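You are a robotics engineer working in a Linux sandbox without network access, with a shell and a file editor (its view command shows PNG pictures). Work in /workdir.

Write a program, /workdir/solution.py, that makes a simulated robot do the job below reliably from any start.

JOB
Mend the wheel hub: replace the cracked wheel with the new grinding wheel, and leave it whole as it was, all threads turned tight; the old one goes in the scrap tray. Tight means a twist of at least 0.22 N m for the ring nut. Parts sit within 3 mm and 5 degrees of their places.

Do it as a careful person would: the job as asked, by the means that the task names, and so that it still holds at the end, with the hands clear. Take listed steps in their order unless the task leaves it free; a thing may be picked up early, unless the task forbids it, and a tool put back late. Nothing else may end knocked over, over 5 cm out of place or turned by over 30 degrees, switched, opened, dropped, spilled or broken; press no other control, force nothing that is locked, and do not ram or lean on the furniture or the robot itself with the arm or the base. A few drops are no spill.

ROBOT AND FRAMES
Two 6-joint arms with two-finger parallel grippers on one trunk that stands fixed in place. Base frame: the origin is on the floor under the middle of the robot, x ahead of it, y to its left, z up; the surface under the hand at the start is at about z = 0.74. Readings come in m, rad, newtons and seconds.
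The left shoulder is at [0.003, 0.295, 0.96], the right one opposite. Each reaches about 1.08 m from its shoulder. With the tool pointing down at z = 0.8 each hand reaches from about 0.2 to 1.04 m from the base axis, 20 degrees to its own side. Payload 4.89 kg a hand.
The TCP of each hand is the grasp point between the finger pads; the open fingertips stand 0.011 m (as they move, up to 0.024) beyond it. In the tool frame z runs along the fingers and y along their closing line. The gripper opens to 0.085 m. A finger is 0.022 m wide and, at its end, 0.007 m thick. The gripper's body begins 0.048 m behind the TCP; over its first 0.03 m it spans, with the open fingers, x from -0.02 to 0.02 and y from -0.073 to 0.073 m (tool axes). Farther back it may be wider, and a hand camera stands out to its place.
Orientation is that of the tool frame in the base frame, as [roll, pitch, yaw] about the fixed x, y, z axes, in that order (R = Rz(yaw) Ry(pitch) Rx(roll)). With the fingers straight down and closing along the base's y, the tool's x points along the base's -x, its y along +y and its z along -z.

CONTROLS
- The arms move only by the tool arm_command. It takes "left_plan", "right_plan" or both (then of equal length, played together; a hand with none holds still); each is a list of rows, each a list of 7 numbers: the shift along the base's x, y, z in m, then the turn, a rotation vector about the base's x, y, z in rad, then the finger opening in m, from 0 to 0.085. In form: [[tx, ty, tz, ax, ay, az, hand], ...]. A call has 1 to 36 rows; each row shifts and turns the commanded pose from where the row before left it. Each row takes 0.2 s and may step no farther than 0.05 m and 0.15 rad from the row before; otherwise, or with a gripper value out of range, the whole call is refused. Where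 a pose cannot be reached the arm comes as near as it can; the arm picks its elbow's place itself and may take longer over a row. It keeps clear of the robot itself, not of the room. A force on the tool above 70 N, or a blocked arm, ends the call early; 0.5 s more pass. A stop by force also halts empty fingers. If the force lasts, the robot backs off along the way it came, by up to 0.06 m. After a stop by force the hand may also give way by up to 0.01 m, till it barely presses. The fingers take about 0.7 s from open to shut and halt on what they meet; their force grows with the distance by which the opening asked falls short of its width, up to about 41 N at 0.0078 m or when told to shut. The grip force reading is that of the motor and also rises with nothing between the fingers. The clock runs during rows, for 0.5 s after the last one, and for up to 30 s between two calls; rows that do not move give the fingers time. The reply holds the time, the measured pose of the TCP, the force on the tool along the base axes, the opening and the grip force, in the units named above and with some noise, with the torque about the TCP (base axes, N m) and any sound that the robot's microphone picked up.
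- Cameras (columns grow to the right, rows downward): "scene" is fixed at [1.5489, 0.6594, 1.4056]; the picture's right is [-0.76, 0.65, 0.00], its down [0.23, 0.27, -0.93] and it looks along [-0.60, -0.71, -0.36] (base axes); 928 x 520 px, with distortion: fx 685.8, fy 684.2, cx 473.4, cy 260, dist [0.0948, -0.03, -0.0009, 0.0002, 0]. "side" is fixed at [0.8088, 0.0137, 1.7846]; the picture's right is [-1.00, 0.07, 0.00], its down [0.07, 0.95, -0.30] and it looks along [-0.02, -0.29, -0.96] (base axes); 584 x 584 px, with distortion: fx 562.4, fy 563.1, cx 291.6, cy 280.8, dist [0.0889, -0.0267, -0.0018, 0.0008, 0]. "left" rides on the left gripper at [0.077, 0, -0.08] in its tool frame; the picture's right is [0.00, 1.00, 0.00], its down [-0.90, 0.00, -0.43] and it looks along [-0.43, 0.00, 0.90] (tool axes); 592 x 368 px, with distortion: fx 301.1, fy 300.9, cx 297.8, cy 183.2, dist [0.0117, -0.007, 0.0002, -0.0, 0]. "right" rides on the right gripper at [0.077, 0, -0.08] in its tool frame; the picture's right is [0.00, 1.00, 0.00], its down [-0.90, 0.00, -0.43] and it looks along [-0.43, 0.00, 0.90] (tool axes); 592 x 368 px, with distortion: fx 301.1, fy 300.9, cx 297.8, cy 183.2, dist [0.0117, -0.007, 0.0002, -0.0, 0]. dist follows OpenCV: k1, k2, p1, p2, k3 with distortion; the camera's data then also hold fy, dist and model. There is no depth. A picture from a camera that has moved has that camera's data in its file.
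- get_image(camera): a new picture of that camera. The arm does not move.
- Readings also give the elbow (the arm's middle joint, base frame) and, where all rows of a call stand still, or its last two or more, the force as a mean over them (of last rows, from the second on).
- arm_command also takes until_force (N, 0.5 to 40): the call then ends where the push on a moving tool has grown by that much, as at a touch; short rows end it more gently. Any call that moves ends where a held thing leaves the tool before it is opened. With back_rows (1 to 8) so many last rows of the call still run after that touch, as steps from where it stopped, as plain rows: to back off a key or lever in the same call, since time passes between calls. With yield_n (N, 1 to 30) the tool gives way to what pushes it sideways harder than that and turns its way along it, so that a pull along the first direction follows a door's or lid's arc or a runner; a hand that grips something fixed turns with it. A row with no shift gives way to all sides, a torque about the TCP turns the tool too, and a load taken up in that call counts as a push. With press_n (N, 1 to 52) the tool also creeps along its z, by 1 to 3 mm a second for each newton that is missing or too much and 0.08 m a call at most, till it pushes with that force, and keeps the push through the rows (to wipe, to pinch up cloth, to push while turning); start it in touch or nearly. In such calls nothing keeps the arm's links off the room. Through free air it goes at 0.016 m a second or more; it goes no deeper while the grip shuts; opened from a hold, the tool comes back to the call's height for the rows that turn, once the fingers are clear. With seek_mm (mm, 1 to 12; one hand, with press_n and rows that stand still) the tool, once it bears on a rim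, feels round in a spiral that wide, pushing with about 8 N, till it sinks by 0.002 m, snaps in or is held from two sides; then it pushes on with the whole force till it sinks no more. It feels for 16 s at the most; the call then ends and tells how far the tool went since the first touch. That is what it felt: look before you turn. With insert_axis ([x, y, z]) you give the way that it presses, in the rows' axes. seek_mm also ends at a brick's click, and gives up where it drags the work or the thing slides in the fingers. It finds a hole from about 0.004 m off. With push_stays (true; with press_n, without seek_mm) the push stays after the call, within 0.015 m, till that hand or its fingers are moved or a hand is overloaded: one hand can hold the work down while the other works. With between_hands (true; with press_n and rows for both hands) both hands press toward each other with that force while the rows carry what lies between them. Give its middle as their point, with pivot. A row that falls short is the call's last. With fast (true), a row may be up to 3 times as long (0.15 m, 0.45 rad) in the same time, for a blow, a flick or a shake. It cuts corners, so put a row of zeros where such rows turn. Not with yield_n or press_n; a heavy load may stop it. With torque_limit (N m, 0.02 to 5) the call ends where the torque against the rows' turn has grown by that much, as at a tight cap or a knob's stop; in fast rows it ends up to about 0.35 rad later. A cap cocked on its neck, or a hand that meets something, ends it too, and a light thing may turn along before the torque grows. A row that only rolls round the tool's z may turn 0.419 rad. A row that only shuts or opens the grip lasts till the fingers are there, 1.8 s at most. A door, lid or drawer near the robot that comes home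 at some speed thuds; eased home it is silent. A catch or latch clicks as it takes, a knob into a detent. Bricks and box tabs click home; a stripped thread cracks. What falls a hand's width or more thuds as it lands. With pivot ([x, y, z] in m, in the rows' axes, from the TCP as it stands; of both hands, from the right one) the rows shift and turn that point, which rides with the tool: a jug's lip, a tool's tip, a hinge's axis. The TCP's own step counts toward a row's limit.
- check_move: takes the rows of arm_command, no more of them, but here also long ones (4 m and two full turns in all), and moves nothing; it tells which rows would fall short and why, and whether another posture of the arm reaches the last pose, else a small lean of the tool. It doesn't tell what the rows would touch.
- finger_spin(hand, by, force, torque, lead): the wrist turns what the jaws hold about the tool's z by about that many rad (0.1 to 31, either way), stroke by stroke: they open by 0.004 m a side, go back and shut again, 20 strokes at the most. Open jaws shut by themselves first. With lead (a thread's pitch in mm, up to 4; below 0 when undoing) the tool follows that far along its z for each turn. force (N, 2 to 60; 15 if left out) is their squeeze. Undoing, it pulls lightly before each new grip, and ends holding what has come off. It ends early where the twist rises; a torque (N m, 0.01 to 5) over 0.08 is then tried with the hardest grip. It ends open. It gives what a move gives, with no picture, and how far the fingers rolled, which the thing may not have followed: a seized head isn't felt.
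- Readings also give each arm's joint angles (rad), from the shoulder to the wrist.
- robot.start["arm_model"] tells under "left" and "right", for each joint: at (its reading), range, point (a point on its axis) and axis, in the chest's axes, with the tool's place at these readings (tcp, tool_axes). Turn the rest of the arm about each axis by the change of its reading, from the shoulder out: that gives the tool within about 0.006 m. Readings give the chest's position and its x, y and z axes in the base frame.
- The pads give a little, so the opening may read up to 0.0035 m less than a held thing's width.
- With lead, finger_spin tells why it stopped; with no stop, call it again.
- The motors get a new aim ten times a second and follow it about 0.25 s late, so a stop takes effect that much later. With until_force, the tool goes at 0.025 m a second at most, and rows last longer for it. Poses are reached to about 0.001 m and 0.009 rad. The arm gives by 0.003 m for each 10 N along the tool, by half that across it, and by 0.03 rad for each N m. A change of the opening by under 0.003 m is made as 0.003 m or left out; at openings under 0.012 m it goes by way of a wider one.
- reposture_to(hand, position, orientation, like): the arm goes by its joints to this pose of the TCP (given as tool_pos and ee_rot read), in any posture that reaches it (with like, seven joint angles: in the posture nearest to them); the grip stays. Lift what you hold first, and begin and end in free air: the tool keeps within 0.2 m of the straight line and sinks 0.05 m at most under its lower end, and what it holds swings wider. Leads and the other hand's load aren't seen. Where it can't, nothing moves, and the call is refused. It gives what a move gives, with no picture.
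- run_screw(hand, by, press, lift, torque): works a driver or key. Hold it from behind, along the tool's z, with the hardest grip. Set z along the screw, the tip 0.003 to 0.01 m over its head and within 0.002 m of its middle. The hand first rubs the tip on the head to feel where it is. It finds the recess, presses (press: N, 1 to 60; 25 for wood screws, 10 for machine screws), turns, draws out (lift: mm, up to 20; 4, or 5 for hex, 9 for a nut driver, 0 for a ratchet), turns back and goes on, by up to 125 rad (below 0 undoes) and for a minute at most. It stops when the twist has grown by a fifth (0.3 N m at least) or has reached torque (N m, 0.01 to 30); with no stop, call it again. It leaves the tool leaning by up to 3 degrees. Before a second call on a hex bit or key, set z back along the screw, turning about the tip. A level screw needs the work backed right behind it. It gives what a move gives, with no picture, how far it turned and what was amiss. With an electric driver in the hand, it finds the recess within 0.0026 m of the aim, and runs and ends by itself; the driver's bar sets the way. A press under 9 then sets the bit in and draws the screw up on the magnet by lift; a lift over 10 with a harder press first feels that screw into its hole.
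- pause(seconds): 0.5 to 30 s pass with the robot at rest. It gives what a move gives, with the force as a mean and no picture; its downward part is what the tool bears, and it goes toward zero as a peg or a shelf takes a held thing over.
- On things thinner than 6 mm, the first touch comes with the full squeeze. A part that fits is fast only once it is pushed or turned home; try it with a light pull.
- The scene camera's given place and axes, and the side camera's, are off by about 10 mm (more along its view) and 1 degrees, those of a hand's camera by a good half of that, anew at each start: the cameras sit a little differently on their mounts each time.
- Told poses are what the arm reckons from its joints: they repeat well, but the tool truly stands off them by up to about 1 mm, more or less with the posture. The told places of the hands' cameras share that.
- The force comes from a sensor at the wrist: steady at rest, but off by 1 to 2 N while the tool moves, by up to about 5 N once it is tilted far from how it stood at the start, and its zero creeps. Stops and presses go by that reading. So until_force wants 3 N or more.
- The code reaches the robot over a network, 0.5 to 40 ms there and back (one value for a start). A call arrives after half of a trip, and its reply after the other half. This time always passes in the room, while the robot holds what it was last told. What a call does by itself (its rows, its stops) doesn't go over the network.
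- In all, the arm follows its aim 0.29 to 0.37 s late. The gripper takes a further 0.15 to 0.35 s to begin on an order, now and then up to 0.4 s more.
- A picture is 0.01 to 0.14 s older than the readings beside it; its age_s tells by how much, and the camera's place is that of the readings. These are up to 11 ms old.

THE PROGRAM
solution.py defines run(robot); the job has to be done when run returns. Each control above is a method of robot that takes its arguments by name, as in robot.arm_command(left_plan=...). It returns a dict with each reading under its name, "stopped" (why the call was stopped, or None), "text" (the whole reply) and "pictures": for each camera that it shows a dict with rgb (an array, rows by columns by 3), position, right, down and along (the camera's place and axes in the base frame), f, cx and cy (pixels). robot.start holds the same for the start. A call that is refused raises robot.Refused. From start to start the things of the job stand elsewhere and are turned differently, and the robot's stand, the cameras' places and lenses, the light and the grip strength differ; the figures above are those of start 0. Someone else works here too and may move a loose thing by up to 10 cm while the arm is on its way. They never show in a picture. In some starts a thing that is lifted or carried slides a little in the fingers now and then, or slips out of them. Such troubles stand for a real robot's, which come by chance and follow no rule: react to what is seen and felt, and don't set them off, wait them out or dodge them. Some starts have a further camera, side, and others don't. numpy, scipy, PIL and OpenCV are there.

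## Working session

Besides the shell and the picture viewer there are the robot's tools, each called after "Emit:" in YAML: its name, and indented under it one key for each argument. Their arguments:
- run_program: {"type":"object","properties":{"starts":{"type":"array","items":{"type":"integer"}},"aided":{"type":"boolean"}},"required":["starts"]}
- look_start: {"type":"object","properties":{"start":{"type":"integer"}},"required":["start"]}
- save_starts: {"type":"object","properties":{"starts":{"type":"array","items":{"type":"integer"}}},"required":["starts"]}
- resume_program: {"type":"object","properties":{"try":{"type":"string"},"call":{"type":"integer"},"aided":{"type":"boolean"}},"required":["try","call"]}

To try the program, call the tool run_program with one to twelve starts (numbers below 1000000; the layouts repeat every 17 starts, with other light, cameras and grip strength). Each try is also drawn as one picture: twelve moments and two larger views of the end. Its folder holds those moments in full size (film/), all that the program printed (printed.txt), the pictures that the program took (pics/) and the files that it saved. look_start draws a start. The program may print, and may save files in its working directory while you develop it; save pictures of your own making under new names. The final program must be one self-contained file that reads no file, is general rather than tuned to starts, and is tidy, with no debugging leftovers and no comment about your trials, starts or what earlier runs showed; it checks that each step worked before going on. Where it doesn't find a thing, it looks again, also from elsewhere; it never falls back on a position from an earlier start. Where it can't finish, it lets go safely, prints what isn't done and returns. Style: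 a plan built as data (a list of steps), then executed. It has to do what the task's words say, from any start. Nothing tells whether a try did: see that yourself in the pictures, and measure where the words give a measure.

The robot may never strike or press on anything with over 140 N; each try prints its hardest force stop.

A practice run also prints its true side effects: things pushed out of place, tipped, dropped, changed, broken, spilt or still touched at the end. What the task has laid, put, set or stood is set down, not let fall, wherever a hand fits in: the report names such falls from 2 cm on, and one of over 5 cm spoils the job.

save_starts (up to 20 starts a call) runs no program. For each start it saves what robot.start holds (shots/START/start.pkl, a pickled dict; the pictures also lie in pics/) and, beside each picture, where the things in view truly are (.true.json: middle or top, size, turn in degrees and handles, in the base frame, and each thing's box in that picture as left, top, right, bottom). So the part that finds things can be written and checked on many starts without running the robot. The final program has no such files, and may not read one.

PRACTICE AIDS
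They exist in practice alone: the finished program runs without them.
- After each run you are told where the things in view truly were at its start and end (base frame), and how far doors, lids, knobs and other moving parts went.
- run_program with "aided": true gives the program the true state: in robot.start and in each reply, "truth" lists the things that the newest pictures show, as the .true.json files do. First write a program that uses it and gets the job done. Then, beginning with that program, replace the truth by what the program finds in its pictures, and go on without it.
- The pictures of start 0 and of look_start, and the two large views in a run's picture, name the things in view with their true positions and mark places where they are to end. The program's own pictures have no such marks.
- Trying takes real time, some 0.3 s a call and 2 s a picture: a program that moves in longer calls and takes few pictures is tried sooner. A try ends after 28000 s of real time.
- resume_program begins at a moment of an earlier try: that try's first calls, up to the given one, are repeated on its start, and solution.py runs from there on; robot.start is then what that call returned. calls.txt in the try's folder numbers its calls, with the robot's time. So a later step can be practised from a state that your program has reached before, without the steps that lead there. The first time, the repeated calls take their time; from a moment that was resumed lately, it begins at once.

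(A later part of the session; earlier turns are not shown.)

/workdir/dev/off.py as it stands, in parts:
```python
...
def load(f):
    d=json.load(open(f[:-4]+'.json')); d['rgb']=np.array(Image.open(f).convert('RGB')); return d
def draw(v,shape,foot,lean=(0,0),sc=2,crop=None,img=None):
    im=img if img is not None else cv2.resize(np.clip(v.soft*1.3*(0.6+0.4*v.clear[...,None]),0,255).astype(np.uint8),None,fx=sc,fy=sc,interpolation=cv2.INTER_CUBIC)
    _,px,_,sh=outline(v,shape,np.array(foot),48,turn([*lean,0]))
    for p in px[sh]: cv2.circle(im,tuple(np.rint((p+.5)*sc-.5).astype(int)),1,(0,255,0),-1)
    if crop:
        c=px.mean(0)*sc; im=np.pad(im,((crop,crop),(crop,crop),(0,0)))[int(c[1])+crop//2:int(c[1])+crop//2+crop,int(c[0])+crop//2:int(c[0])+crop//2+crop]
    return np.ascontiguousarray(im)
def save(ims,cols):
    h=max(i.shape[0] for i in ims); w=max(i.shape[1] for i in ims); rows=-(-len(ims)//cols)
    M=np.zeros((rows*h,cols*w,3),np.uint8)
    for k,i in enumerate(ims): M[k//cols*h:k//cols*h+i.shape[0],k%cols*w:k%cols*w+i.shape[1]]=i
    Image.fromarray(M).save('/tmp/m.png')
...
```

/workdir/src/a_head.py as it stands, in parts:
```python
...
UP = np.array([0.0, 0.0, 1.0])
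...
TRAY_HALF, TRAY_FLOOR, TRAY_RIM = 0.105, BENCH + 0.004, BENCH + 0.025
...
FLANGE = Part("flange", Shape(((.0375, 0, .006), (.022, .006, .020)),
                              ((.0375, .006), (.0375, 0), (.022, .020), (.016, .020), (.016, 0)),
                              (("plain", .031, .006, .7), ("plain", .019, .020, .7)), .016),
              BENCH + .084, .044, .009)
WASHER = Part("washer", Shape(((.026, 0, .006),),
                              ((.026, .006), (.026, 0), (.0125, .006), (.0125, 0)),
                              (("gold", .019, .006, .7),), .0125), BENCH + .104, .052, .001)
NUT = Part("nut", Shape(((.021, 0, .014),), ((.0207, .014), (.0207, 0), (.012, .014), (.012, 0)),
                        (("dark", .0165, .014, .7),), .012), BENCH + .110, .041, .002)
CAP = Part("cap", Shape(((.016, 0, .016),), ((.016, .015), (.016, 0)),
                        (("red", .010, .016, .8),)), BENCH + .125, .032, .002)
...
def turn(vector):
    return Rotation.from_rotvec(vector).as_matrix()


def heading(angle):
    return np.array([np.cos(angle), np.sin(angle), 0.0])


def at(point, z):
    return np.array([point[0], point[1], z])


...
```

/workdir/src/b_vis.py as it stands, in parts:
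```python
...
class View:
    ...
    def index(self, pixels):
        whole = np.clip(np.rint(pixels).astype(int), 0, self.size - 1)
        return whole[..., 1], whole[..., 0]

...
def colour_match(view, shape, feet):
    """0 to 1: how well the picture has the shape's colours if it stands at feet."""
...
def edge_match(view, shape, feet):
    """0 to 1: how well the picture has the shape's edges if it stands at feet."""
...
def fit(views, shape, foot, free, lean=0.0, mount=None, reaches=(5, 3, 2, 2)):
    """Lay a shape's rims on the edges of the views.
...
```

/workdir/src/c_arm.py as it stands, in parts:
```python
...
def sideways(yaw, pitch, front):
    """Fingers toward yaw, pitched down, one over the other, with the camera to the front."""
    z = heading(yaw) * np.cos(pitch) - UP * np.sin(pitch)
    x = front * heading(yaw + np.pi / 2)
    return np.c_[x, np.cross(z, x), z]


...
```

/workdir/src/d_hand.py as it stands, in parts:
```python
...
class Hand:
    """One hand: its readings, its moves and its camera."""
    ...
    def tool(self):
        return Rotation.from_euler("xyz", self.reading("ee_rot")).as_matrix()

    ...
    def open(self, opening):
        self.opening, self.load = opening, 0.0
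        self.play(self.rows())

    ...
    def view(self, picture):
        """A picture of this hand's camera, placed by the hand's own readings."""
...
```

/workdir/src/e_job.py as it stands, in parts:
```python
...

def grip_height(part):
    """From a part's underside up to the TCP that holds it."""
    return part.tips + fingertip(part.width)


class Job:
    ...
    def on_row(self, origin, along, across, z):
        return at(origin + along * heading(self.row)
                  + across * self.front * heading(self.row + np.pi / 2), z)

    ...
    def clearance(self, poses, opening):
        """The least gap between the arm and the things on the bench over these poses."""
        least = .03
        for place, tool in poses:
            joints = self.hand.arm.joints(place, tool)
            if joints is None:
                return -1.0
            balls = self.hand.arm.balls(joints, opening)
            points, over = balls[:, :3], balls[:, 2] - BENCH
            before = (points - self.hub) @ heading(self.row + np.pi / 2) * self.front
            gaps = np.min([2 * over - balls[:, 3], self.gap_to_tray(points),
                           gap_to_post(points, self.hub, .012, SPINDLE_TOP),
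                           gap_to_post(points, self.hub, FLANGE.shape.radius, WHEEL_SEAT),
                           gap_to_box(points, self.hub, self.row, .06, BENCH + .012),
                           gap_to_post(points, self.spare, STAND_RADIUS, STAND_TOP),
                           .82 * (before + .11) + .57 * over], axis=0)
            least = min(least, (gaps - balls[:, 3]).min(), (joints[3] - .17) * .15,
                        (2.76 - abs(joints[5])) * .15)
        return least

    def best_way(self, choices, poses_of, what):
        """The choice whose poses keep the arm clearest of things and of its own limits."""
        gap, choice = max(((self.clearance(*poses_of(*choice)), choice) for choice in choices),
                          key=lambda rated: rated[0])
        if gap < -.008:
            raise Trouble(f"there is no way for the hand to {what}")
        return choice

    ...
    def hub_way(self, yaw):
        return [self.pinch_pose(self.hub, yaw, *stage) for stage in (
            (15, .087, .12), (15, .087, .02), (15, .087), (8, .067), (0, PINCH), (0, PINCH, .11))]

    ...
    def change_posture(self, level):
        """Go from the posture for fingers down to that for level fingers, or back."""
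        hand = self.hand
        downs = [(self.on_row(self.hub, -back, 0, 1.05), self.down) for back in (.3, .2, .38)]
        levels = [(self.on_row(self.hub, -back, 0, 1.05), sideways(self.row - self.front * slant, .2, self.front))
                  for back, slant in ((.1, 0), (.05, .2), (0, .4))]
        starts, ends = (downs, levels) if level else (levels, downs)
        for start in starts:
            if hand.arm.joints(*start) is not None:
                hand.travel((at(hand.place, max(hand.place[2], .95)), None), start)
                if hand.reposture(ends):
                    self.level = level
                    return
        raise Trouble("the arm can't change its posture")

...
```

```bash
        view = hand.look()
        if fit([view], HUB, self.hub, (.002, .002, 0))[3] < .5:
            raise Trouble("the hub doesn't look whole")
        if self.spot_wheel(view, self.tray, .06, TRAY_FLOOR) is None:
            raise Trouble("the old wheel isn't seen in the tray")

    def let_go(self):
        """Set down whatever is held, where it is, and lift the hand clear."""
        hand = self.hand
        try:
            if hand.load:
                hand.feel_to(BENCH, 4, .005)
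        except Slipped:
            pass
        hand.open(min(hand.width + .018, .085))
        if self.level:
            hand.feel(hand.place - .04 * hand.tool[:, 2], None, 10, .005)
        hand.feel_to(max(hand.place[2], 1.0), 15, .01)


E
cat > f_run.py <<'E'
PLAN = [
    ("find the hub", Job.find_hub),
    ("measure the hub", Job.calibrate),
    ("find the new wheel, the tray and room on the bench", Job.survey),
    ("take the cap off", Job.remove, CAP, 35),
    ("unscrew the nut", Job.remove_nut),
    ("take the washer off", Job.remove, WASHER),
    ("take the flange off", Job.remove, FLANGE),
    ("lay the cracked wheel in the scrap tray", Job.scrap_old_wheel),
    ("fetch the new wheel", Job.fetch_new_wheel),
    ("put the new wheel on", Job.mount_new_wheel),
    ("put the flange on", Job.refit, FLANGE),
    ("put the washer on", Job.refit, WASHER),
    ("start the nut", Job.start_nut),
    ("tighten the nut", Job.tighten_nut),
    ("push the cap on", Job.refit_cap),
    ("check the hub and the tray", Job.inspect),
]


def run(robot):
    job = Job(robot)
    for number, (name, step, *arguments) in enumerate(PLAN):
        try:
            step(job, *arguments)
        except (Trouble, robot.Refused) as trouble:
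            print(f"Couldn't {name}: {trouble}.")
            print("Not done: " + "; ".join(later[0] for later in PLAN[number:]) + ".")
            job.let_go()
            return
        print(f"Done: {name}.")
E
cat > /workdir/dev/tail.py <<'E'


# ---- dev logging
import pickle, sys, traceback
np.set_printoptions(precision=4, suppress=True, linewidth=220)
_LOG=open('log.txt','w'); _n=[0]
def _log(*a): print(*a,file=_LOG,flush=True)
def _tr(r,pre='   T'):
    T=r.get('truth')
    if T:
        T=T['things'] if isinstance(T,dict) else T
        _log(pre,'; '.join(f"{t['name'][:9]} {t.get('centre')} t{t.get('tilt')}" for t in T if t['name'] not in('leaflet','hub tray')))
_play=Hand.play
def play(self,rows,**o):
    f=sys._getframe(1); names=[]
    while f and len(names)<3: names.append(f.f_code.co_name); f=f.f_back
    try: return _play(self,rows,**o)
    finally:
        L=self.reply; h=self.side
        extra=[l[:200] for l in L['text'].split('\n') if not l.startswith(('left_','right_','t:','chest')) and 'joints allow' not in l and 'the force on the tool changed' not in l]
        _log(f"{L['t']:.1f} {'<'.join(names):34s} p={self.place} F={L[h+'_contact_force']} Tz={L[h+'_torque'][2]} w={self.width} {'STOP' if L['stopped'] else ''}",o or '',extra or '')
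Hand.play=play
def look(self):
    r=self.robot.get_image(camera=self.side); v=self.view(r['pictures'][self.side]); _n[0]+=1
    _log('LOOK',_n[0],sys._getframe(1).f_code.co_name); _tr(r)
    pickle.dump(dict(picture=r['pictures'][self.side],reply={k:x for k,x in self.reply.items() if k not in('pictures','arm_model')},side=self.side,mount=self.mount,truth=r.get('truth'),who=sys._getframe(1).f_code.co_name,cam=(self.camera_place,self.camera_axes),load=self.load),open(f'look{_n[0]:02d}.pkl','wb'))
    return v
Hand.look=look
def _wrap(name):
    f=globals()[name]
    def g(*a,**k):
        r=f(*a,**k); _log('  ',name,[np.round(x,4) if not isinstance(x,tuple) else (round(x[0],2),x[1]) for x in r]); return r
    globals()[name]=g
for _x in('fit','search','find_tray'): _wrap(_x)
_bw=Job.best_way
def best_way(self,c,f,what):
    r=_bw(self,c,f,what); _log('  WAY',what,np.degrees(r[0]-self.row).round(1),r[1:],round(self.clearance(*f(*r)),4)); return r
Job.best_way=best_way
def _step(name,step):
    def g(job,*a):
        _log('==',name)
        try: step(job,*a)
        except Exception: _log(traceback.format_exc()); raise
        if name.startswith('find the new'): _log('  hub',job.hub,'spare',job.spare,'tray',job.tray,job.tray_yaw,'row',job.row,'spots',job.spots,'mount',job.hand.mount)
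    return g
PLAN=[(n,_step(n,s),*a) for n,s,*a in PLAN]
E
cat > /workdir/dev/build.sh <<'E'
#!/bin/sh
cd /workdir; if [ "$1" = final ]; then cat src/[a-f]_*.py > solution.py; else cat src/[a-f]_*.py dev/tail.py $1 > solution.py; fi; python3 -m py_compile solution.py && wc -l solution.py
E
chmod +x /workdir/dev/build.sh; /workdir/dev/build.sh
cd /workdir/dev; cat > t5.py <<'E'
from off import *
class Rb: pass
seen=set()
for s in range(17):
    r=Rb(); r.start=pickle.load(open(f'/workdir/shots/{s}/start.pkl','rb')); T=truth(f'/workdir/shots/{s}/pics/000_scene.true.json')
    j=Job(r); j.hub=at(T['nose cap']['centre'],WHEEL_SEAT)
    if tuple(j.hub) in seen: continue
    seen.add(tuple(j.hub))
    j.spare=at(T['grinding wheel']['centre'],STAND_TOP); j.tray=at(T['scrap tray']['centre'],TRAY_FLOOR); j.tray_yaw=np.radians(T['scrap tray']['yaw'])
    j.row=np.arctan2(*(j.spare-j.tray)[1::-1]); j.front=-np.sign(j.hub@heading(j.row+np.pi/2)); j.hand=min(j.hands,key=lambda h:apart(h.arm.base,j.hub)); h=j.hand
    t0=time.time(); out=[]; ch=[]
    for c,f in (([(y,) for y in j.yaws(1.5)],lambda y:(j.hub_way(y),.03)),([(y,) for y in j.yaws(5)],lambda y:([p[:2] for p in j.tray_way(y)],.014)),([(y,p) for p in(8,10,12) for y in j.yaws(2)],lambda *c:(j.spare_way(*c),.035))):
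        g,b=max(((j.clearance(*f(*x)),x) for x in c),key=lambda r:r[0]); out.append(f'{np.degrees(b[0]-j.row):.0f} {b[1:]} {g*1e3:.1f}'); ch.append(f(*b)[0])
    H,Tw,Sw=ch; lev=(j.on_row(j.hub,-.1,0,1.05),sideways(j.row,.2,j.front))
    legs=[(lev,H[0]),(H[5],Tw[0]),((Tw[-1][0]+.06*UP,Tw[-1][1]),Sw[0]),(Sw[5],Sw[6]),(Sw[6],H[5]),(H[0],lev)]
    res=[]
    for (p0,R0),(p1,R1) in legs:
        rv=Rotation.from_matrix(R1@R0.T).as_rotvec(); res.append(round(1e3*j.clearance([(p0+(p1-p0)*t,turn(rv*t)@R0) for t in np.linspace(0,1,12)],.03)))
    print(s,h.side,j.hub[:2],j.front,out,res,round(time.time()-t0,1),h.arm.joints(h.place,h.tool)-h.reading('joint angles') if s==0 else '')
E
python3 t5.py
```

```text
1348 solution.py
0 right [ 0.85 -0.29] 1.0 ['-46 () 9.2', '5 () 16.1', '-28 (8,) 13.6'] [14, 10, 30, 14, 10, 14] 1.1 [-0.0009  0.0005  0.      0.0001 -0.0006 -0.0009 -0.0015]
1 right [ 0.85 -0.24] 1.0 ['-42 () 4.0', '0 () 16.2', '-24 (8,) 5.3'] [13, 9, 30, 6, 9, 13] 1.2 Traceback (most recent call last):
  File "/workdir/dev/t5.py", line 9, in <module>
    j.spare=at(T['grinding wheel']['centre'],STAND_TOP); j.tray=at(T['scrap tray']['centre'],TRAY_FLOOR); j.tray_yaw=np.radians(T['scrap tray']['yaw'])
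                                                                   ~^^^^^^^^^^^^^^
KeyError: 'scrap tray'
```

```bash
cd /workdir/dev; wc -l ../src/*; sed -i "s|T=truth(f'/workdir/shots/{s}/pics/000_scene.true.json')|T={k:v for f in glob.glob(f'/workdir/shots/{s}/pics/*.true.json') for k,v in truth(f).items()}|" t5.py; python3 t5.py
```

```text
  100 ../src/a_head.py
  265 ../src/b_vis.py
  108 ../src/c_arm.py
  146 ../src/d_hand.py
  652 ../src/e_job.py
   31 ../src/f_run.py
 1302 total
0 right [ 0.85 -0.29] 1.0 ['-46 () 9.2', '5 () 16.1', '-28 (8,) 13.6'] [14, 10, 30, 14, 10, 14] 1.2 [-0.0009  0.0005  0.      0.0001 -0.0006 -0.0009 -0.0015]
1 right [ 0.85 -0.24] 1.0 ['-42 () 4.0', '0 () 16.2', '-24 (8,) 5.3'] [13, 9, 30, 6, 9, 13] 1.2 Traceback (most recent call last):
  File "/workdir/dev/t5.py", line 9, in <module>
    j.spare=at(T['grinding wheel']['centre'],STAND_TOP); j.tray=at(T['scrap tray']['centre'],TRAY_FLOOR); j.tray_yaw=np.radians(T['scrap tray']['yaw'])
                                                                   ~^^^^^^^^^^^^^^
KeyError: 'scrap tray'
```

```bash
cd /workdir/dev; python3 - <<'E'
s=open('t5.py').read()
s=s.replace("j.tray=at(T['scrap tray']['centre'],TRAY_FLOOR); j.tray_yaw=np.radians(T['scrap tray']['yaw'])","yw=np.radians(T['nose cap']['yaw']+180); j.tray=at(j.hub-.25*heading(yw),TRAY_FLOOR); j.tray_yaw=yw")
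open('t5.py','w').write(s)
E
python3 t5.py
```

```text
0 right [ 0.85 -0.29] 1.0 ['-46 () 9.2', '5 () 16.1', '-28 (8,) 13.6'] [14, 10, 30, 14, 10, 14] 0.9 [-0.0009  0.0005  0.      0.0001 -0.0006 -0.0009 -0.0015]
1 right [ 0.85 -0.24] 1.0 ['-42 () 4.0', '0 () 16.2', '-24 (8,) 5.3'] [13, 9, 30, 6, 9, 13] 1.0 
2 right [ 0.8  -0.24] 1.0 ['-41 () 2.0', '0 () 16.2', '-32 (8,) 28.9'] [13, 9, 30, 29, 9, 13] 0.9 
3 left [0.806 0.255] 1.0 ['-58 () 21.6', '-15 () 14.7', '-34 (8,) 30.0'] [-1000, 20, 30, 30, 30, -1000] 1.6 
6 right [ 0.8  -0.34] 1.0 ['-47 () 11.6', '-5 () 16.2', '-34 (8,) 30.0'] [16, 13, 30, 30, 13, 16] 1.6 
10 right [ 0.85 -0.19] 1.0 ['-40 () 0.6', '-5 () 16.2', '-16 (12,) -1.2'] [13, 8, 30, 6, 8, 13] 1.0 
12 right [ 0.8  -0.29] 1.0 ['-44 () 5.9', '-5 () 16.0', '-34 (8,) 30.0'] [14, 11, 30, 30, 11, 14] 1.3 
14 left [0.771 0.29 ] 1.0 ['-59 () 22.0', '-15 () 14.8', '-34 (8,) 30.0'] [-1000, 20, 30, 30, 30, -1000] 1.9 
```

```bash
cd /workdir/src; python3 - <<'E'
p='e_job.py'; s=open(p).read()
s=s.replace('''    def best_way(self, choices, poses_of, what):
        """The choice whose poses keep the arm clearest of things and of its own limits."""
        gap, choice = max(((self.clearance(*poses_of(*choice)), choice) for choice in choices),
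                          key=lambda rated: rated[0])
''','''    def best_way(self, choices, poses_of, what):
        """The first choice that keeps the arm clear of things and of its limits, else the best."""
        gap, choice = max(((self.clearance(*poses_of(*choice)), choice) for choice in choices),
                          key=lambda rated: rated[0])
''').replace("        least = .03\n","        least = .013\n")
i=s.index('        levels = [(self.on_row'); j=s.index('        starts, ends =')
s=s[:i]+'''        levels = [(self.on_row(self.hub, -.1, 0, 1.05), sideways(self.row - self.front * slant, .2, self.front))
                  for slant in (0, .2, .4, .6, .8, 1.0)]
        levels = [pose for pose in levels
                  if self.clearance(between(pose, self.hub_way(self.hub_yaw)[0]), .03) > 0]
'''+s[j:]
s=s.replace('''def grip_height(part):''','''def between(start, end):
    """Poses along the straight way from one pose to another."""
    spin = Rotation.from_matrix(end[1] @ start[1].T).as_rotvec()
    return [(start[0] + share * (end[0] - start[0]), turn(share * spin) @ start[1])
            for share in np.linspace(0, 1, 8)]


def grip_height(part):''')
open(p,'w').write(s)
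E
cd ../dev; python3 t5.py; ./build.sh
```

```text
0 right [ 0.85 -0.29] 1.0 ['-46 () 9.2', '-25 () 13.0', '-28 (8,) 13.0'] [13, 10, 13, 13, 10, 13] 1.3 [-0.0009  0.0005  0.      0.0001 -0.0006 -0.0009 -0.0015]
1 right [ 0.85 -0.24] 1.0 ['-42 () 4.0', '-25 () 13.0', '-24 (8,) 5.3'] [13, 9, 13, 6, 9, 13] 0.9 
2 right [ 0.8  -0.24] 1.0 ['-41 () 2.0', '-25 () 13.0', '-32 (8,) 13.0'] [13, 9, 13, 13, 9, 13] 1.0 
3 left [0.806 0.255] 1.0 ['-47 () 13.0', '-25 () 13.0', '-34 (8,) 13.0'] [-1000, 13, 13, 13, 13, -1000] 1.5 
6 right [ 0.8  -0.34] 1.0 ['-47 () 11.6', '-25 () 13.0', '-34 (8,) 13.0'] [13, 13, 13, 13, 13, 13] 1.1 
10 right [ 0.85 -0.19] 1.0 ['-40 () 0.6', '-25 () 13.0', '-16 (12,) -1.2'] [13, 8, 13, 6, 8, 13] 0.9 
12 right [ 0.8  -0.29] 1.0 ['-44 () 5.9', '-25 () 13.0', '-34 (8,) 13.0'] [13, 11, 13, 13, 11, 13] 1.0 
14 left [0.771 0.29 ] 1.0 ['-48 () 13.0', '-25 () 13.0', '-34 (8,) 13.0'] [-1000, 13, 13, 13, 13, -1000] 1.9 
1357 solution.py
```

Emit:
run_program:
  starts: [13]
  aided: true

```text
start 13: the program ran to its end; ended at 697 s after 351 calls; force stops 0; side effects: none; picture: runs/020_start13/film.png
truly, at the start (base frame, m): grinding wheel middle [1.09, -0.28, 0.807], turned -180.0 degrees; outer flange middle [0.85, -0.29, 0.834], turned -180.0 degrees; thrust washer middle [0.85, -0.29, 0.847], turned -180.0 degrees; ring nut middle [0.85, -0.29, 0.857], turned -180.0 degrees; nose cap middle [0.85, -0.29, 0.873], turned -180.0 degrees; cracked wheel middle [0.85, -0.29, 0.817], turned -180.0 degrees; hub tray top [0.6, -0.29, 0.744], turned -180.0 degrees; scrap tray middle [0.6, -0.29, 0.752], turned -180.0 degrees
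truly, at the end (base frame, m): grinding wheel middle [0.85, -0.29, 0.817], turned 165.0 degrees; outer flange middle [0.85, -0.289, 0.834], turned 176.0 degrees; thrust washer middle [0.85, -0.289, 0.847], turned 180.0 degrees; ring nut middle [0.85, -0.29, 0.857], turned 112.0 degrees; nose cap middle [0.85, -0.29, 0.873], turned 162.0 degrees; cracked wheel middle [0.624, -0.299, 0.751], turned -159.0 degrees; hub tray top [0.6, -0.29, 0.744], turned -180.0 degrees; scrap tray middle [0.6, -0.29, 0.752], turned -180.0 degrees; leaflet middle [0.945, -0.488, 0.873], turned 178.0 degrees
Done: find the hub.
Done: measure the hub.
Done: find the new wheel, the tray and room on the bench.
Done: take the cap off.
Done: unscrew the nut.
Done: take the washer off.
Done: take the flange off.
Done: lay the cracked wheel in the scrap tray.
Done: fetch the new wheel.
Done: put the new wheel on.
Done: put the flange on.
Done: put the washer on.
Done: start the nut.
The nut holds a twist of 0.40 N m.
Done: tighten the nut.
Done: push the cap on.
Done: check the hub and the tray.
```

```bash
cd /workdir/runs/020_start13; ls | tr '\n' ' '; echo; grep -v '^[0-9]' log.txt | cut -c1-260 | grep -v '^   T\|^LOOK\|search \[\]' | head -90
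```

```text
calls.txt film film.png log.txt look01.pkl look02.pkl look03.pkl look04.pkl look05.pkl look06.pkl look07.pkl look08.pkl look09.pkl look10.pkl look11.pkl look12.pkl look13.pkl look14.pkl look15.pkl look16.pkl look17.pkl look18.pkl look19.pkl look20.pkl look21.pkl pics printed.txt solution.py 
== find the hub
   search [(0.82, array([ 0.848 , -0.3027,  0.81  ])), (0.31, array([ 1.0827, -0.3253,  0.81  ]))]
   search [(0.77, array([ 0.852, -0.296,  0.81 ]))]
== measure the hub
   fit [array([ 0.8508, -0.2909,  0.81  ]), array([0., 0.]), array([ 0.0053,  0.0016, -0.0009, -0.0079, -0.0002,  0.0146]), np.float64(0.9126)]
== find the new wheel, the tray and room on the bench
   search [(0.91, array([ 1.0938, -0.2859,  0.8   ]))]
   search [(0.93, array([ 1.0998, -0.2799,  0.8   ]))]
   search [(0.83, array([ 1.0918, -0.2809,  0.8   ]))]
   find_tray [np.float64(0.7979), array([ 0.5864, -0.3096,  0.744 ]), np.float64(0.0)]
   find_tray [np.float64(0.9483), array([ 0.607 , -0.2928,  0.744 ]), np.float64(0.0)]
   find_tray [np.float64(0.8811), array([ 0.592, -0.289,  0.744]), np.float64(0.0)]
   find_tray [np.float64(0.922), array([ 0.6058, -0.2971,  0.744 ]), np.float64(0.0)]
   find_tray [np.float64(0.1022), array([ 0.5995, -0.2909,  0.744 ]), np.float64(0.0)]
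   find_tray [np.float64(0.6318), array([ 0.5958, -0.2909,  0.744 ]), np.float64(0.0)]
   find_tray [np.float64(0.0), array([ 0.8508, -0.2909,  0.744 ]), np.float64(0.0)]
   find_tray [np.float64(0.6828), array([ 0.5958, -0.2909,  0.744 ]), np.float64(0.0)]
   fit [array([ 0.8508, -0.2908,  0.81  ]), array([0., 0.]), array([ 0.0053,  0.0015, -0.0011, -0.007 , -0.0004,  0.017 ]), np.float64(0.9073)]
   search [(0.84, array([ 1.0911, -0.2792,  0.8   ]))]
   fit [array([ 1.0911, -0.2799,  0.8   ]), array([0., 0.]), array([0., 0., 0., 0., 0., 0.]), np.float64(0.9362)]
   find_tray [np.float64(0.9007), array([ 0.6005, -0.2903,  0.744 ]), np.float64(0.0)]
  hub [ 0.8508 -0.2908  0.81  ] spare [ 1.0911 -0.2799  0.8   ] tray [ 0.6005 -0.2903  0.744 ] 0.0 row 0.026122924814852275 spots [array([ 0.4346, -0.1907,  0.74  ]), array([ 0.4346, -0.2827,  0.74  ]), array([ 0.4346, -0.3707,  0.74  ]), array([ 0.3546, -0.23
== take the cap off
== unscrew the nut
== take the washer off
== take the flange off
== lay the cracked wheel in the scrap tray
   find_tray [np.float64(0.9909), array([ 0.601 , -0.2918,  0.744 ]), np.float64(0.0)]
  WAY reach the hub's wheel -45.5 () 0.0086
  WAY reach the tray -25.0 () 0.013
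   find_tray [np.float64(0.5946), array([ 0.5995, -0.2903,  0.744 ]), np.float64(0.0)]
   search [(0.83, array([ 0.6242, -0.2996,  0.744 ]))]
   fit [array([ 0.6243, -0.2998,  0.744 ]), array([0., 0.]), array([0., 0., 0., 0., 0., 0.]), np.float64(0.9623)]
== fetch the new wheel
  WAY reach the new wheel -28.0 (8,) 0.013
   search [(0.82, array([ 1.0891, -0.2812,  0.8   ]))]
   fit [array([ 1.0894, -0.2812,  0.8   ]), array([0., 0.]), array([0., 0., 0., 0., 0., 0.]), np.float64(0.875)]
   search [(0.82, array([ 1.0901, -0.2812,  0.8   ]))]
   fit [array([ 1.0903, -0.2817,  0.8   ]), array([0., 0.]), array([0., 0., 0., 0., 0., 0.]), np.float64(0.864)]
   fit [array([ 1.0899, -0.2815,  0.8   ]), array([0., 0.]), array([0., 0., 0., 0., 0., 0.]), np.float64(0.8808)]
== put the new wheel on
== put the flange on
   search [(0.79, array([ 0.3555, -0.2295,  0.74  ])), (0.26, array([ 0.3361, -0.2442,  0.74  ]))]
   fit [array([ 0.3553, -0.2299,  0.74  ]), array([0., 0.]), array([0., 0., 0., 0., 0., 0.]), np.float64(0.9101)]
== put the washer on
   search [(0.82, array([ 0.435 , -0.3709,  0.74  ]))]
   fit [array([ 0.4351, -0.3709,  0.74  ]), array([0., 0.]), array([0., 0., 0., 0., 0., 0.]), np.float64(0.8732)]
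== start the nut
   search [(0.58, array([ 0.434 , -0.2819,  0.74  ])), (0.19, array([ 0.4166, -0.2886,  0.74  ]))]
   fit [array([ 0.4341, -0.2821,  0.74  ]), array([0., 0.]), array([0., 0., 0., 0., 0., 0.]), np.float64(0.8268)]
== tighten the nut
== push the cap on
   search [(0.81, array([ 0.4352, -0.1903,  0.74  ]))]
   fit [array([ 0.4347, -0.1905,  0.74  ]), array([0., 0.]), array([0., 0., 0., 0., 0., 0.]), np.float64(0.9439)]
== check the hub and the tray
   fit [array([ 0.8508, -0.2893,  0.81  ]), array([0., 0.]), array([0., 0., 0., 0., 0., 0.]), np.float64(0.8692)]
   search [(0.86, array([ 0.6235, -0.3003,  0.744 ]))]
   fit [array([ 0.624 , -0.2999,  0.744 ]), array([0., 0.]), array([0., 0., 0., 0., 0., 0.]), np.float64(0.9631)]
```

View /workdir/runs/020_start13/film.png

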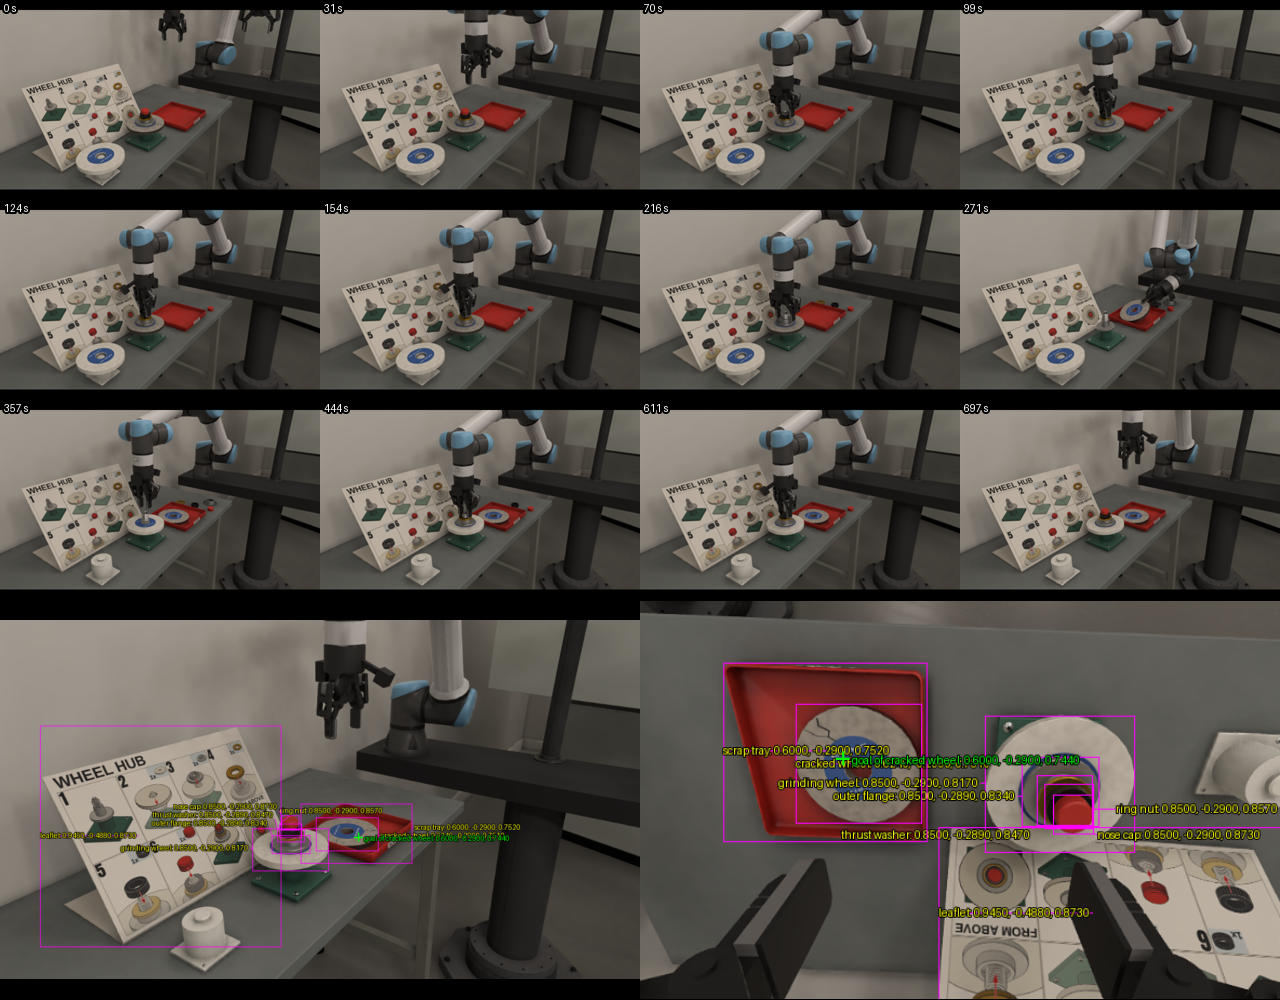

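```bash
cd /workdir/runs/020_start13; grep -n "^== \(put the new\|tighten\|push\|start\)" log.txt; awk '/^== put the new/,/^== tighten/' log.txt | grep -v '^   T\|^LOOK\|travel<\|open<\|^   [sf]' | cut -c1-215; echo ...; awk '/^== tighten/,/^== check/' log.txt | grep -v '^   T\|^LOOK\|travel<\|open<\|regrip_nut<\|^   [sf]' | cut -c1-170 | awk 'NR<8 || NR%6==0 || !/snug/' | head -50
```

```text
222:== put the new wheel on
293:== start the nut
343:== tighten the nut
398:== push the cap on
== put the new wheel on
317.8 feel<feel_to<lower_onto_spindle    p=[ 0.799  -0.2416  0.8458] F=[-3.1, 1.5, -6.1] Tz=-0.02 w=0.0139 STOP {'until_force': 4} 
338.6 press<lower_onto_spindle<mount_new_wheel p=[ 0.7967 -0.2435  0.8157] F=[0.7, -2.1, 1.3] Tz=-0.02 w=0.0139  {'press_n': 8, 'insert_axis': [0, 0, -1], 'seek_mm': 4} ['the right tool went since the first touch: [
339.7 feel<feel_to<lower_onto_spindle    p=[ 0.7966 -0.2434  0.8155] F=[0.9, -0.5, -3.5] Tz=-0.01 w=0.0139 STOP {'until_force': 4} 
343.8 feel<mount_new_wheel<g             p=[ 0.7835 -0.2255  0.8211] F=[-0.4, 0.7, -1.8] Tz=0.04 w=0.0296  {'until_force': 8} 
345.2 feel<mount_new_wheel<g             p=[ 0.7715 -0.2149  0.8229] F=[-0.4, 0.5, -1.2] Tz=0.04 w=0.0296  {'until_force': 8} 
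362.2 feel<feel_to<push_home             p=[ 0.8508 -0.2906  0.8454] F=[0.3, 0.2, 0.7] Tz=0.03 w=0.0496 STOP {'until_force': 4} 
== put the flange on
372.3 feel<reach_down<pick_up            p=[ 0.3549 -0.2299  0.7714] F=[0.8, -0.2, 0.0] Tz=0.02 w=0.0624  {'until_force': 8} 
390.9 feel<feel_to<lower_onto_spindle    p=[ 0.8514 -0.2911  0.8703] F=[0.6, -0.5, -3.2] Tz=0.02 w=0.044 STOP {'until_force': 4} 
397.6 press<lower_onto_spindle<bring_to_spindle p=[ 0.8523 -0.2906  0.8553] F=[0.4, -1.7, 0.1] Tz=0.02 w=0.0435 STOP {'press_n': 8, 'insert_axis': [0, 0, -1], 'seek_mm': 4} ['the right tool went since the first touc
398.7 feel<feel_to<lower_onto_spindle    p=[ 0.852  -0.2905  0.8553] F=[0.4, -0.7, -1.6] Tz=0.0 w=0.0435 STOP {'until_force': 4} 
405.9 feel<feel_to<push_home             p=[ 0.8513 -0.29    0.8675] F=[-0.1, 0.0, 0.6] Tz=0.02 w=0.0313 STOP {'until_force': 4} 
== put the washer on
419.4 feel<reach_down<pick_up            p=[ 0.4352 -0.3715  0.7619] F=[0.2, -0.4, 0.5] Tz=0.03 w=0.07  {'until_force': 8} 
437.0 feel<feel_to<lower_onto_spindle    p=[ 0.8508 -0.2908  0.866 ] F=[0.3, -0.5, 0.5] Tz=0.01 w=0.052 STOP {'until_force': 4} 
443.9 feel<feel_to<push_home             p=[ 0.8512 -0.2905  0.8737] F=[0.3, -0.7, 1.0] Tz=0.02 w=0.0308 STOP {'until_force': 4} 
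== start the nut
457.2 feel<reach_down<pick_up            p=[ 0.4343 -0.2824  0.7645] F=[0.6, -0.2, 0.0] Tz=0.02 w=0.0592  {'until_force': 8} 
472.5 feel<feel_to<lower_onto_spindle    p=[ 0.8505 -0.2909  0.8946] F=[1.0, -0.5, -0.4] Tz=0.01 w=0.0405 STOP {'until_force': 4} 
478.2 press<lower_onto_spindle<bring_to_spindle p=[ 0.8503 -0.2909  0.8945] F=[0.9, 0.3, 0.4] Tz=0.0 w=0.0405 STOP {'press_n': 8, 'insert_axis': [0, 0, -1], 'seek_mm': 4} ['the right tool went since the first touch:
479.3 feel<feel_to<lower_onto_spindle    p=[ 0.8503 -0.2909  0.8945] F=[0.0, -0.1, 0.4] Tz=0.01 w=0.0405 STOP {'until_force': 4} 
487.1 press<lower_onto_spindle<bring_to_spindle p=[ 0.8504 -0.2909  0.8941] F=[0.2, -1.3, -0.4] Tz=0.02 w=0.0405 STOP {'press_n': 8, 'insert_axis': [0, 0, -1], 'seek_mm': 6} ['the right tool went since the first tou
488.1 feel<feel_to<lower_onto_spindle    p=[ 0.8504 -0.2909  0.8941] F=[0.5, -1.0, 0.0] Tz=0.0 w=0.0405 STOP {'until_force': 4} 
493.0 press<lower_onto_spindle<bring_to_spindle p=[ 0.8502 -0.2909  0.894 ] F=[1.8, 0.8, -0.3] Tz=0.01 w=0.0405 STOP {'press_n': 8, 'insert_axis': [0, 0, -1], 'seek_mm': 9} ['the right tool went since the first touc
494.1 feel<feel_to<lower_onto_spindle    p=[ 0.8502 -0.2909  0.894 ] F=[0.7, -0.2, -0.2] Tz=0.02 w=0.0405 STOP {'until_force': 4} 
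511.3 press<lower_onto_spindle<bring_to_spindle p=[ 0.85   -0.2911  0.8927] F=[10.5, 0.1, 5.5] Tz=0.03 w=0.0405  {'press_n': 8, 'insert_axis': [0, 0, -1], 'seek_mm': 12} ['the right tool went since the first touch: 
512.6 feel<feel_to<lift_off              p=[ 0.8497 -0.291   0.8927] F=[-0.1, -1.2, -1.7] Tz=0.04 w=0.0405 STOP {'until_force': 15} 
513.6 lift_off<bring_to_spindle<<lambda> p=[ 0.8497 -0.291   0.8927] F=[-1.4, -0.5, -3.7] Tz=0.02 w=0.0405  {'yield_n': 2} 
515.1 feel<feel_to<lift_off              p=[ 0.8502 -0.2913  0.91  ] F=[0.4, -0.9, -1.8] Tz=-0.01 w=0.0405  {'until_force': 15} 
520.3 feel<feel_to<lower_onto_spindle    p=[ 0.85   -0.2909  0.8928] F=[0.8, -0.8, 0.1] Tz=0.03 w=0.0405 STOP {'until_force': 4} 
537.5 press<lower_onto_spindle<bring_to_spindle p=[ 0.8498 -0.2911  0.8918] F=[-4.1, -2.3, 4.0] Tz=0.05 w=0.0405  {'press_n': 8, 'insert_axis': [0, 0, -1], 'seek_mm': 4} ['the right tool went since the first touch: 
538.6 feel<feel_to<lower_onto_spindle    p=[ 0.8498 -0.2911  0.8918] F=[0.2, -1.0, -0.5] Tz=0.03 w=0.0405 STOP {'until_force': 4} 
540.9 start_nut<g<run                    p=[ 0.8513 -0.2905  0.8911] F=[3.5, 0.7, 1.3] Tz=0.06 w=0.0405  {'press_n': 4, 'torque_limit': 0.3} 
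545.5 regrip_nut<start_nut<g             p=[ 0.8505 -0.2912  0.8893] F=[0.4, -0.7, -0.4] Tz=0.03 w=0.0559   
554.4 start_nut<g<run                    p=[ 0.8512 -0.2907  0.8843] F=[-0.2, -1.4, 3.0] Tz=0.06 w=0.0417  {'press_n': 4, 'torque_limit': 0.3} 
556.1 feel<feel_to<nut_is_caught         p=[ 0.8512 -0.2907  0.8843] F=[0.5, -0.7, -0.8] Tz=0.05 w=0.0417 STOP {'until_force': 6} 
== tighten the nut
...
== tighten the nut
568.2 tighten_nut<g<run                  p=[ 0.8511 -0.2909  0.8822] F=[1.3, -1.6, -0.4] Tz=0.04 w=0.042  {'torque_limit': 0.2} 
580.5 tighten_nut<g<run                  p=[ 0.8504 -0.291   0.8798] F=[3.0, -2.4, -0.9] Tz=0.08 w=0.0405  {'torque_limit': 0.2} 
593.5 tighten_nut<g<run                  p=[ 0.8511 -0.2912  0.8786] F=[0.5, -0.9, -1.2] Tz=0.0 w=0.0417  {'torque_limit': 0.2} 
606.8 tighten_nut<g<run                  p=[ 0.8513 -0.2909  0.8773] F=[0.4, -1.3, -0.2] Tz=0.07 w=0.042  {'torque_limit': 0.2} 
619.3 tighten_nut<g<run                  p=[ 0.851  -0.2909  0.8757] F=[0.9, -1.2, -0.4] Tz=0.07 w=0.0405  {'torque_limit': 0.2} 
629.3 tighten_nut<g<run                  p=[ 0.851  -0.2908  0.8759] F=[0.6, -1.0, -0.8] Tz=-0.02 w=0.0411 STOP {'torque_limit': 0.2} ['stopped in row 5 (right hand): the
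642.5 snug<tighten_nut<g                 p=[ 0.8508 -0.2909  0.874 ] F=[0.6, -1.1, -0.5] Tz=0.24 w=0.0405   
649.9 tighten_nut<g<run                  p=[ 0.8507 -0.2909  0.8739] F=[0.5, -0.9, -0.8] Tz=0.04 w=0.0559   
654.7 feel<feel_to<push_home             p=[ 0.851  -0.2912  0.8879] F=[0.2, -0.9, 0.5] Tz=0.02 w=0.0308 STOP {'until_force': 4} 
== push the cap on
667.6 feel<reach_down<pick_up            p=[ 0.4344 -0.1904  0.7659] F=[0.7, -1.7, -0.5] Tz=0.03 w=0.0503  {'until_force': 8} 
682.8 feel<feel_to<lower_onto_spindle    p=[ 0.8517 -0.291   0.897 ] F=[-0.3, -1.0, 0.1] Tz=0.04 w=0.0313 STOP {'until_force': 4} 
684.0 press<refit_cap<g                  p=[ 0.851  -0.2908  0.8905] F=[-2.9, -1.5, 15.5] Tz=-0.2 w=0.0313  {'press_n': 24, 'insert_axis': [0, 0, -1]} ['heard: snap']
690.4 feel<feel_to<push_home             p=[ 0.851  -0.2911  0.9057] F=[0.5, -1.0, 0.0] Tz=0.03 w=0.0124 STOP {'until_force': 4} 
== check the hub and the tray
```

```bash
cd /workdir/runs/020_start13; grep -B1 -A1 "LOOK.*bring_to" log.txt | grep -v '^LOOK\|^--' | sed 's/F=.*//' | cut -c1-400 | python3 -c "
import sys,re
for l in sys.stdin:
    if l.startswith('   T'): print('    ',[x.strip() for x in l[4:].split(';') if not x.strip().startswith(('scrap','cracked','grinding'))])
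    else: print(l.strip())"; grep -A1 "LOOK.*\(scrap\|fetch\)" log.txt | grep '^   T' | cut -c1-200; grep "set_aside" log.txt | grep feel | cut -c1-120; sed -n 214,226p log.txt | cut -c1-150; grep "^338.6" log.txt | cut -c180-600;  ls -l --time-style=full-iso solution.py printed.txt look01.pkl look21.pkl| cut -c24-80
```

```text
386.7 travel<go<settle                   p=[ 0.8504 -0.2907  0.9163]
     ['outer fla [0.849, -0.289, 0.894] t0', 'thrust wa [0.435, -0.37, 0.743] t0', 'ring nut [0.433, -0.282, 0.747] t0', 'nose cap [0.434, -0.19, 0.748] t0']
433.2 travel<go<settle                   p=[ 0.8507 -0.2908  0.9071]
     ['outer fla [0.85, -0.289, 0.834] t0', 'thrust wa [0.849, -0.289, 0.888] t0', 'ring nut [0.433, -0.282, 0.747] t0', 'nose cap [0.434, -0.19, 0.748] t0']
470.4 travel<go<settle                   p=[ 0.8502 -0.29    0.9093]
     ['outer fla [0.85, -0.289, 0.834] t0', 'thrust wa [0.85, -0.289, 0.847] t0', 'ring nut [0.849, -0.289, 0.884] t0', 'nose cap [0.434, -0.19, 0.748] t0']
518.1 travel<go<settle                   p=[ 0.851  -0.2903  0.9097]
     ['outer fla [0.85, -0.289, 0.834] t0', 'thrust wa [0.85, -0.289, 0.847] t0', 'ring nut [0.851, -0.289, 0.887] t1', 'nose cap [0.434, -0.19, 0.748] t0']
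680.7 travel<go<settle                   p=[ 0.8513 -0.2901  0.9101]
     ['outer fla [0.85, -0.289, 0.834] t0', 'thrust wa [0.85, -0.289, 0.847] t0', 'ring nut [0.85, -0.29, 0.857] t0', 'nose cap [0.85, -0.289, 0.892] t0']
   T grinding  [1.09, -0.28, 0.807] t0; outer fla [0.354, -0.23, 0.75] t0; thrust wa [0.435, -0.37, 0.743] t0; ring nut [0.433, -0.282, 0.747] t0; nose cap [0.434, -0.19, 0.748] t0; cracked w [0.618, 
   T grinding  [1.09, -0.28, 0.807] t0; outer fla [0.354, -0.23, 0.75] t0; thrust wa [0.435, -0.37, 0.743] t0; ring nut [0.433, -0.282, 0.747] t0; nose cap [0.434, -0.19, 0.748] t0; cracked w [0.624, 
   T grinding  [1.09, -0.28, 0.807] t0; outer fla [0.354, -0.23, 0.75] t0; thrust wa [0.435, -0.37, 0.743] t0; ring nut [0.433, -0.282, 0.747] t0; nose cap [0.434, -0.19, 0.748] t0; cracked w [0.624, 
   T grinding  [1.09, -0.28, 0.807] t0; outer fla [0.354, -0.23, 0.75] t0; thrust wa [0.435, -0.37, 0.743] t0; ring nut [0.433, -0.282, 0.747] t0; nose cap [0.434, -0.19, 0.748] t0; cracked w [0.624, 
58.8 feel<feel_to<set_aside             p=[ 0.4345 -0.191   0.7657] F=[0.3, 0.4, 0.3] Tz=0.01 w=0.032 STOP {'until_force
179.7 feel<feel_to<set_aside             p=[ 0.4333 -0.2826  0.765 ] F=[0.5, -0.3, -0.5] Tz=0.0 w=0.0408 STOP {'until_fo
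206.8 feel<feel_to<set_aside             p=[ 0.435  -0.3709  0.7619] F=[0.6, -0.1, 0.2] Tz=0.02 w=0.052 STOP {'until_for
232.3 feel<feel_to<set_aside             p=[ 0.3548 -0.2302  0.7709] F=[0.6, 0.0, -2.6] Tz=0.01 w=0.044 STOP {'until_for
297.0 feel<<genexpr><fetch_new_wheel     p=[ 0.9892 -0.2315  0.8193] F=[-1.0, 1.4, -1.8] Tz=-0.01 w=0.0355  {'until_force': 8} 
298.6 feel<<genexpr><fetch_new_wheel     p=[ 1.0079 -0.2411  0.8152] F=[-0.9, 1.7, -1.9] Tz=-0.07 w=0.0355  {'until_force': 8} 
300.2 feel<<genexpr><fetch_new_wheel     p=[ 1.0267 -0.2502  0.8137] F=[-0.3, 1.6, -2.0] Tz=-0.09 w=0.0355  {'until_force': 8} 
301.6 open<fetch_new_wheel<g             p=[ 1.0265 -0.2501  0.8134] F=[-1.4, 1.7, -3.1] Tz=-0.06 w=0.0228   
303.6 fetch_new_wheel<g<run              p=[ 1.028  -0.2501  0.8206] F=[0.9, -0.1, -2.0] Tz=-0.14 w=0.0139   
304.4 open<grasp<fetch_new_wheel         p=[ 1.028  -0.25    0.8206] F=[0.9, 0.1, -2.4] Tz=-0.16 w=0.0139   
306.5 feel<feel_to<lift_wheel            p=[ 1.0263 -0.2501  0.8423] F=[-0.8, 1.2, -7.6] Tz=-0.03 w=0.0139  {'until_force': 15} 
308.3 travel<go<fetch_new_wheel          p=[ 0.9704 -0.2224  0.9203] F=[-0.1, 1.5, -7.4] Tz=-0.1 w=0.0139   
== put the new wheel on
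310.5 travel<go<mount_new_wheel          p=[ 0.7997 -0.2412  0.9271] F=[-1.0, 1.7, -6.3] Tz=0.04 w=0.0139   
311.8 travel<go<settle                   p=[ 0.801  -0.2423  0.892 ] F=[-1.1, 1.7, -6.4] Tz=0.02 w=0.0139   
312.8 travel<go<settle                   p=[ 0.8003 -0.2417  0.8925] F=[-0.9, 1.3, -6.7] Tz=0.03 w=0.0139   
313.8 travel<go<settle                   p=[ 0.8001 -0.2419  0.8915] F=[-0.9, 1.7, -6.2] Tz=0.0 w=0.0139   
t tool went since the first touch: [-0.0027, -0.0021, -0.0013]']
t 658589 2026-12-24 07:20:20.478648908 +0000 look01.pkl
t 658572 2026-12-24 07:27:11.525772401 +0000 look21.pkl
t    490 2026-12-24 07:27:11.715157490 +0000 printed.txt
t  62688 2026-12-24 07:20:11.890511631 +0000 solution.py
```

```bash
cd /workdir/dev; cat >> off.py <<'E'
class Rb: pass
_st=pickle.load(open('/workdir/shots/0/start.pkl','rb'))
def getlook(f):
    d=pickle.load(open(f,'rb')); r=Rb(); r.start=_st; h=Hand(r,d['side']); h.reply=d['reply']; h.mount=d['mount']; h.camera_place,h.camera_axes=d['cam']
    T=d['truth'] or []; T=T['things'] if isinstance(T,dict) else T
    return h,h.view(d['picture']),{t['name']:t for t in T},d
NAMES={'outer flange':FLANGE,'thrust washer':WASHER,'ring nut':NUT,'nose cap':CAP}
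E
cat > t6.py <<'E'
from off import *
ims=[]
for f in sorted(sum([glob.glob(f'/workdir/runs/{r}*/look*.pkl') for r in sys.argv[1:]],[])):
    h,v,T,d=getlook(f)
    if d['who'] not in('bring_to_spindle','in_hand'): continue
    n=max((n for n in NAMES if n in T),key=lambda n:T[n]['centre'][2]); p=NAMES[n]
    exp=h.place-UP*grip_height(p); tru=np.array(T[n]['centre'])-UP*p.shape.height/2-exp
    x=h.tool[:,0]
    G=np.array([exp+a*x-b*UP for a in np.arange(-.008,.0081,.0005) for b in np.arange(-.003,.0141,.0005)])
    sc=edge_match(v,p.shape,G)*colour_match(v,p.shape,G); g=G[sc.argmax()]
    f1,_,_,sh=fit([v],p.shape,g,(.002,.002,.002),reaches=(3,2,2))
    print(f[14:17],f[-6:-4],p.name,'truth',(tru*1e3).round(1),T[n].get('tilt'),'grid',((g-exp)*1e3).round(1),sc.max().round(2),'fit',((f1-exp)*1e3).round(1),round(sh,2))
    ims.append(draw(v,p.shape,f1,crop=400))
save(ims[:8],4)
E
rm -f /tmp/m.png; python3 t6.py 020
```

```text
020 13 flange truth [-1.4  1.7 -1.2] 0 grid [-0.5 -0.   0. ] 0.58 fit [-0.7  0.5  1.5] 0.58
020 15 washer truth [-1.7  1.8 -0.4] 0 grid [ 0.5  0.  -0.5] 0.7 fit [ 1.2  0.2 -1.7] 0.56
020 17 nut truth [-1.2  1.  -7.8] 0 grid [-1. -0. -5.] 0.68 fit [-0.8  0.4 -5.8] 0.67
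020 18 nut truth [ 0.   1.3 -5.2] 1 grid [-1. -0. -2.] 0.67 fit [ 0.4 -0.3 -4.1] 0.63
020 20 cap truth [-1.3  1.1 -0.6] 0 grid [ 0.5  0.  -1. ] 0.72 fit [ 0.6  0.1 -1.2] 0.89
```

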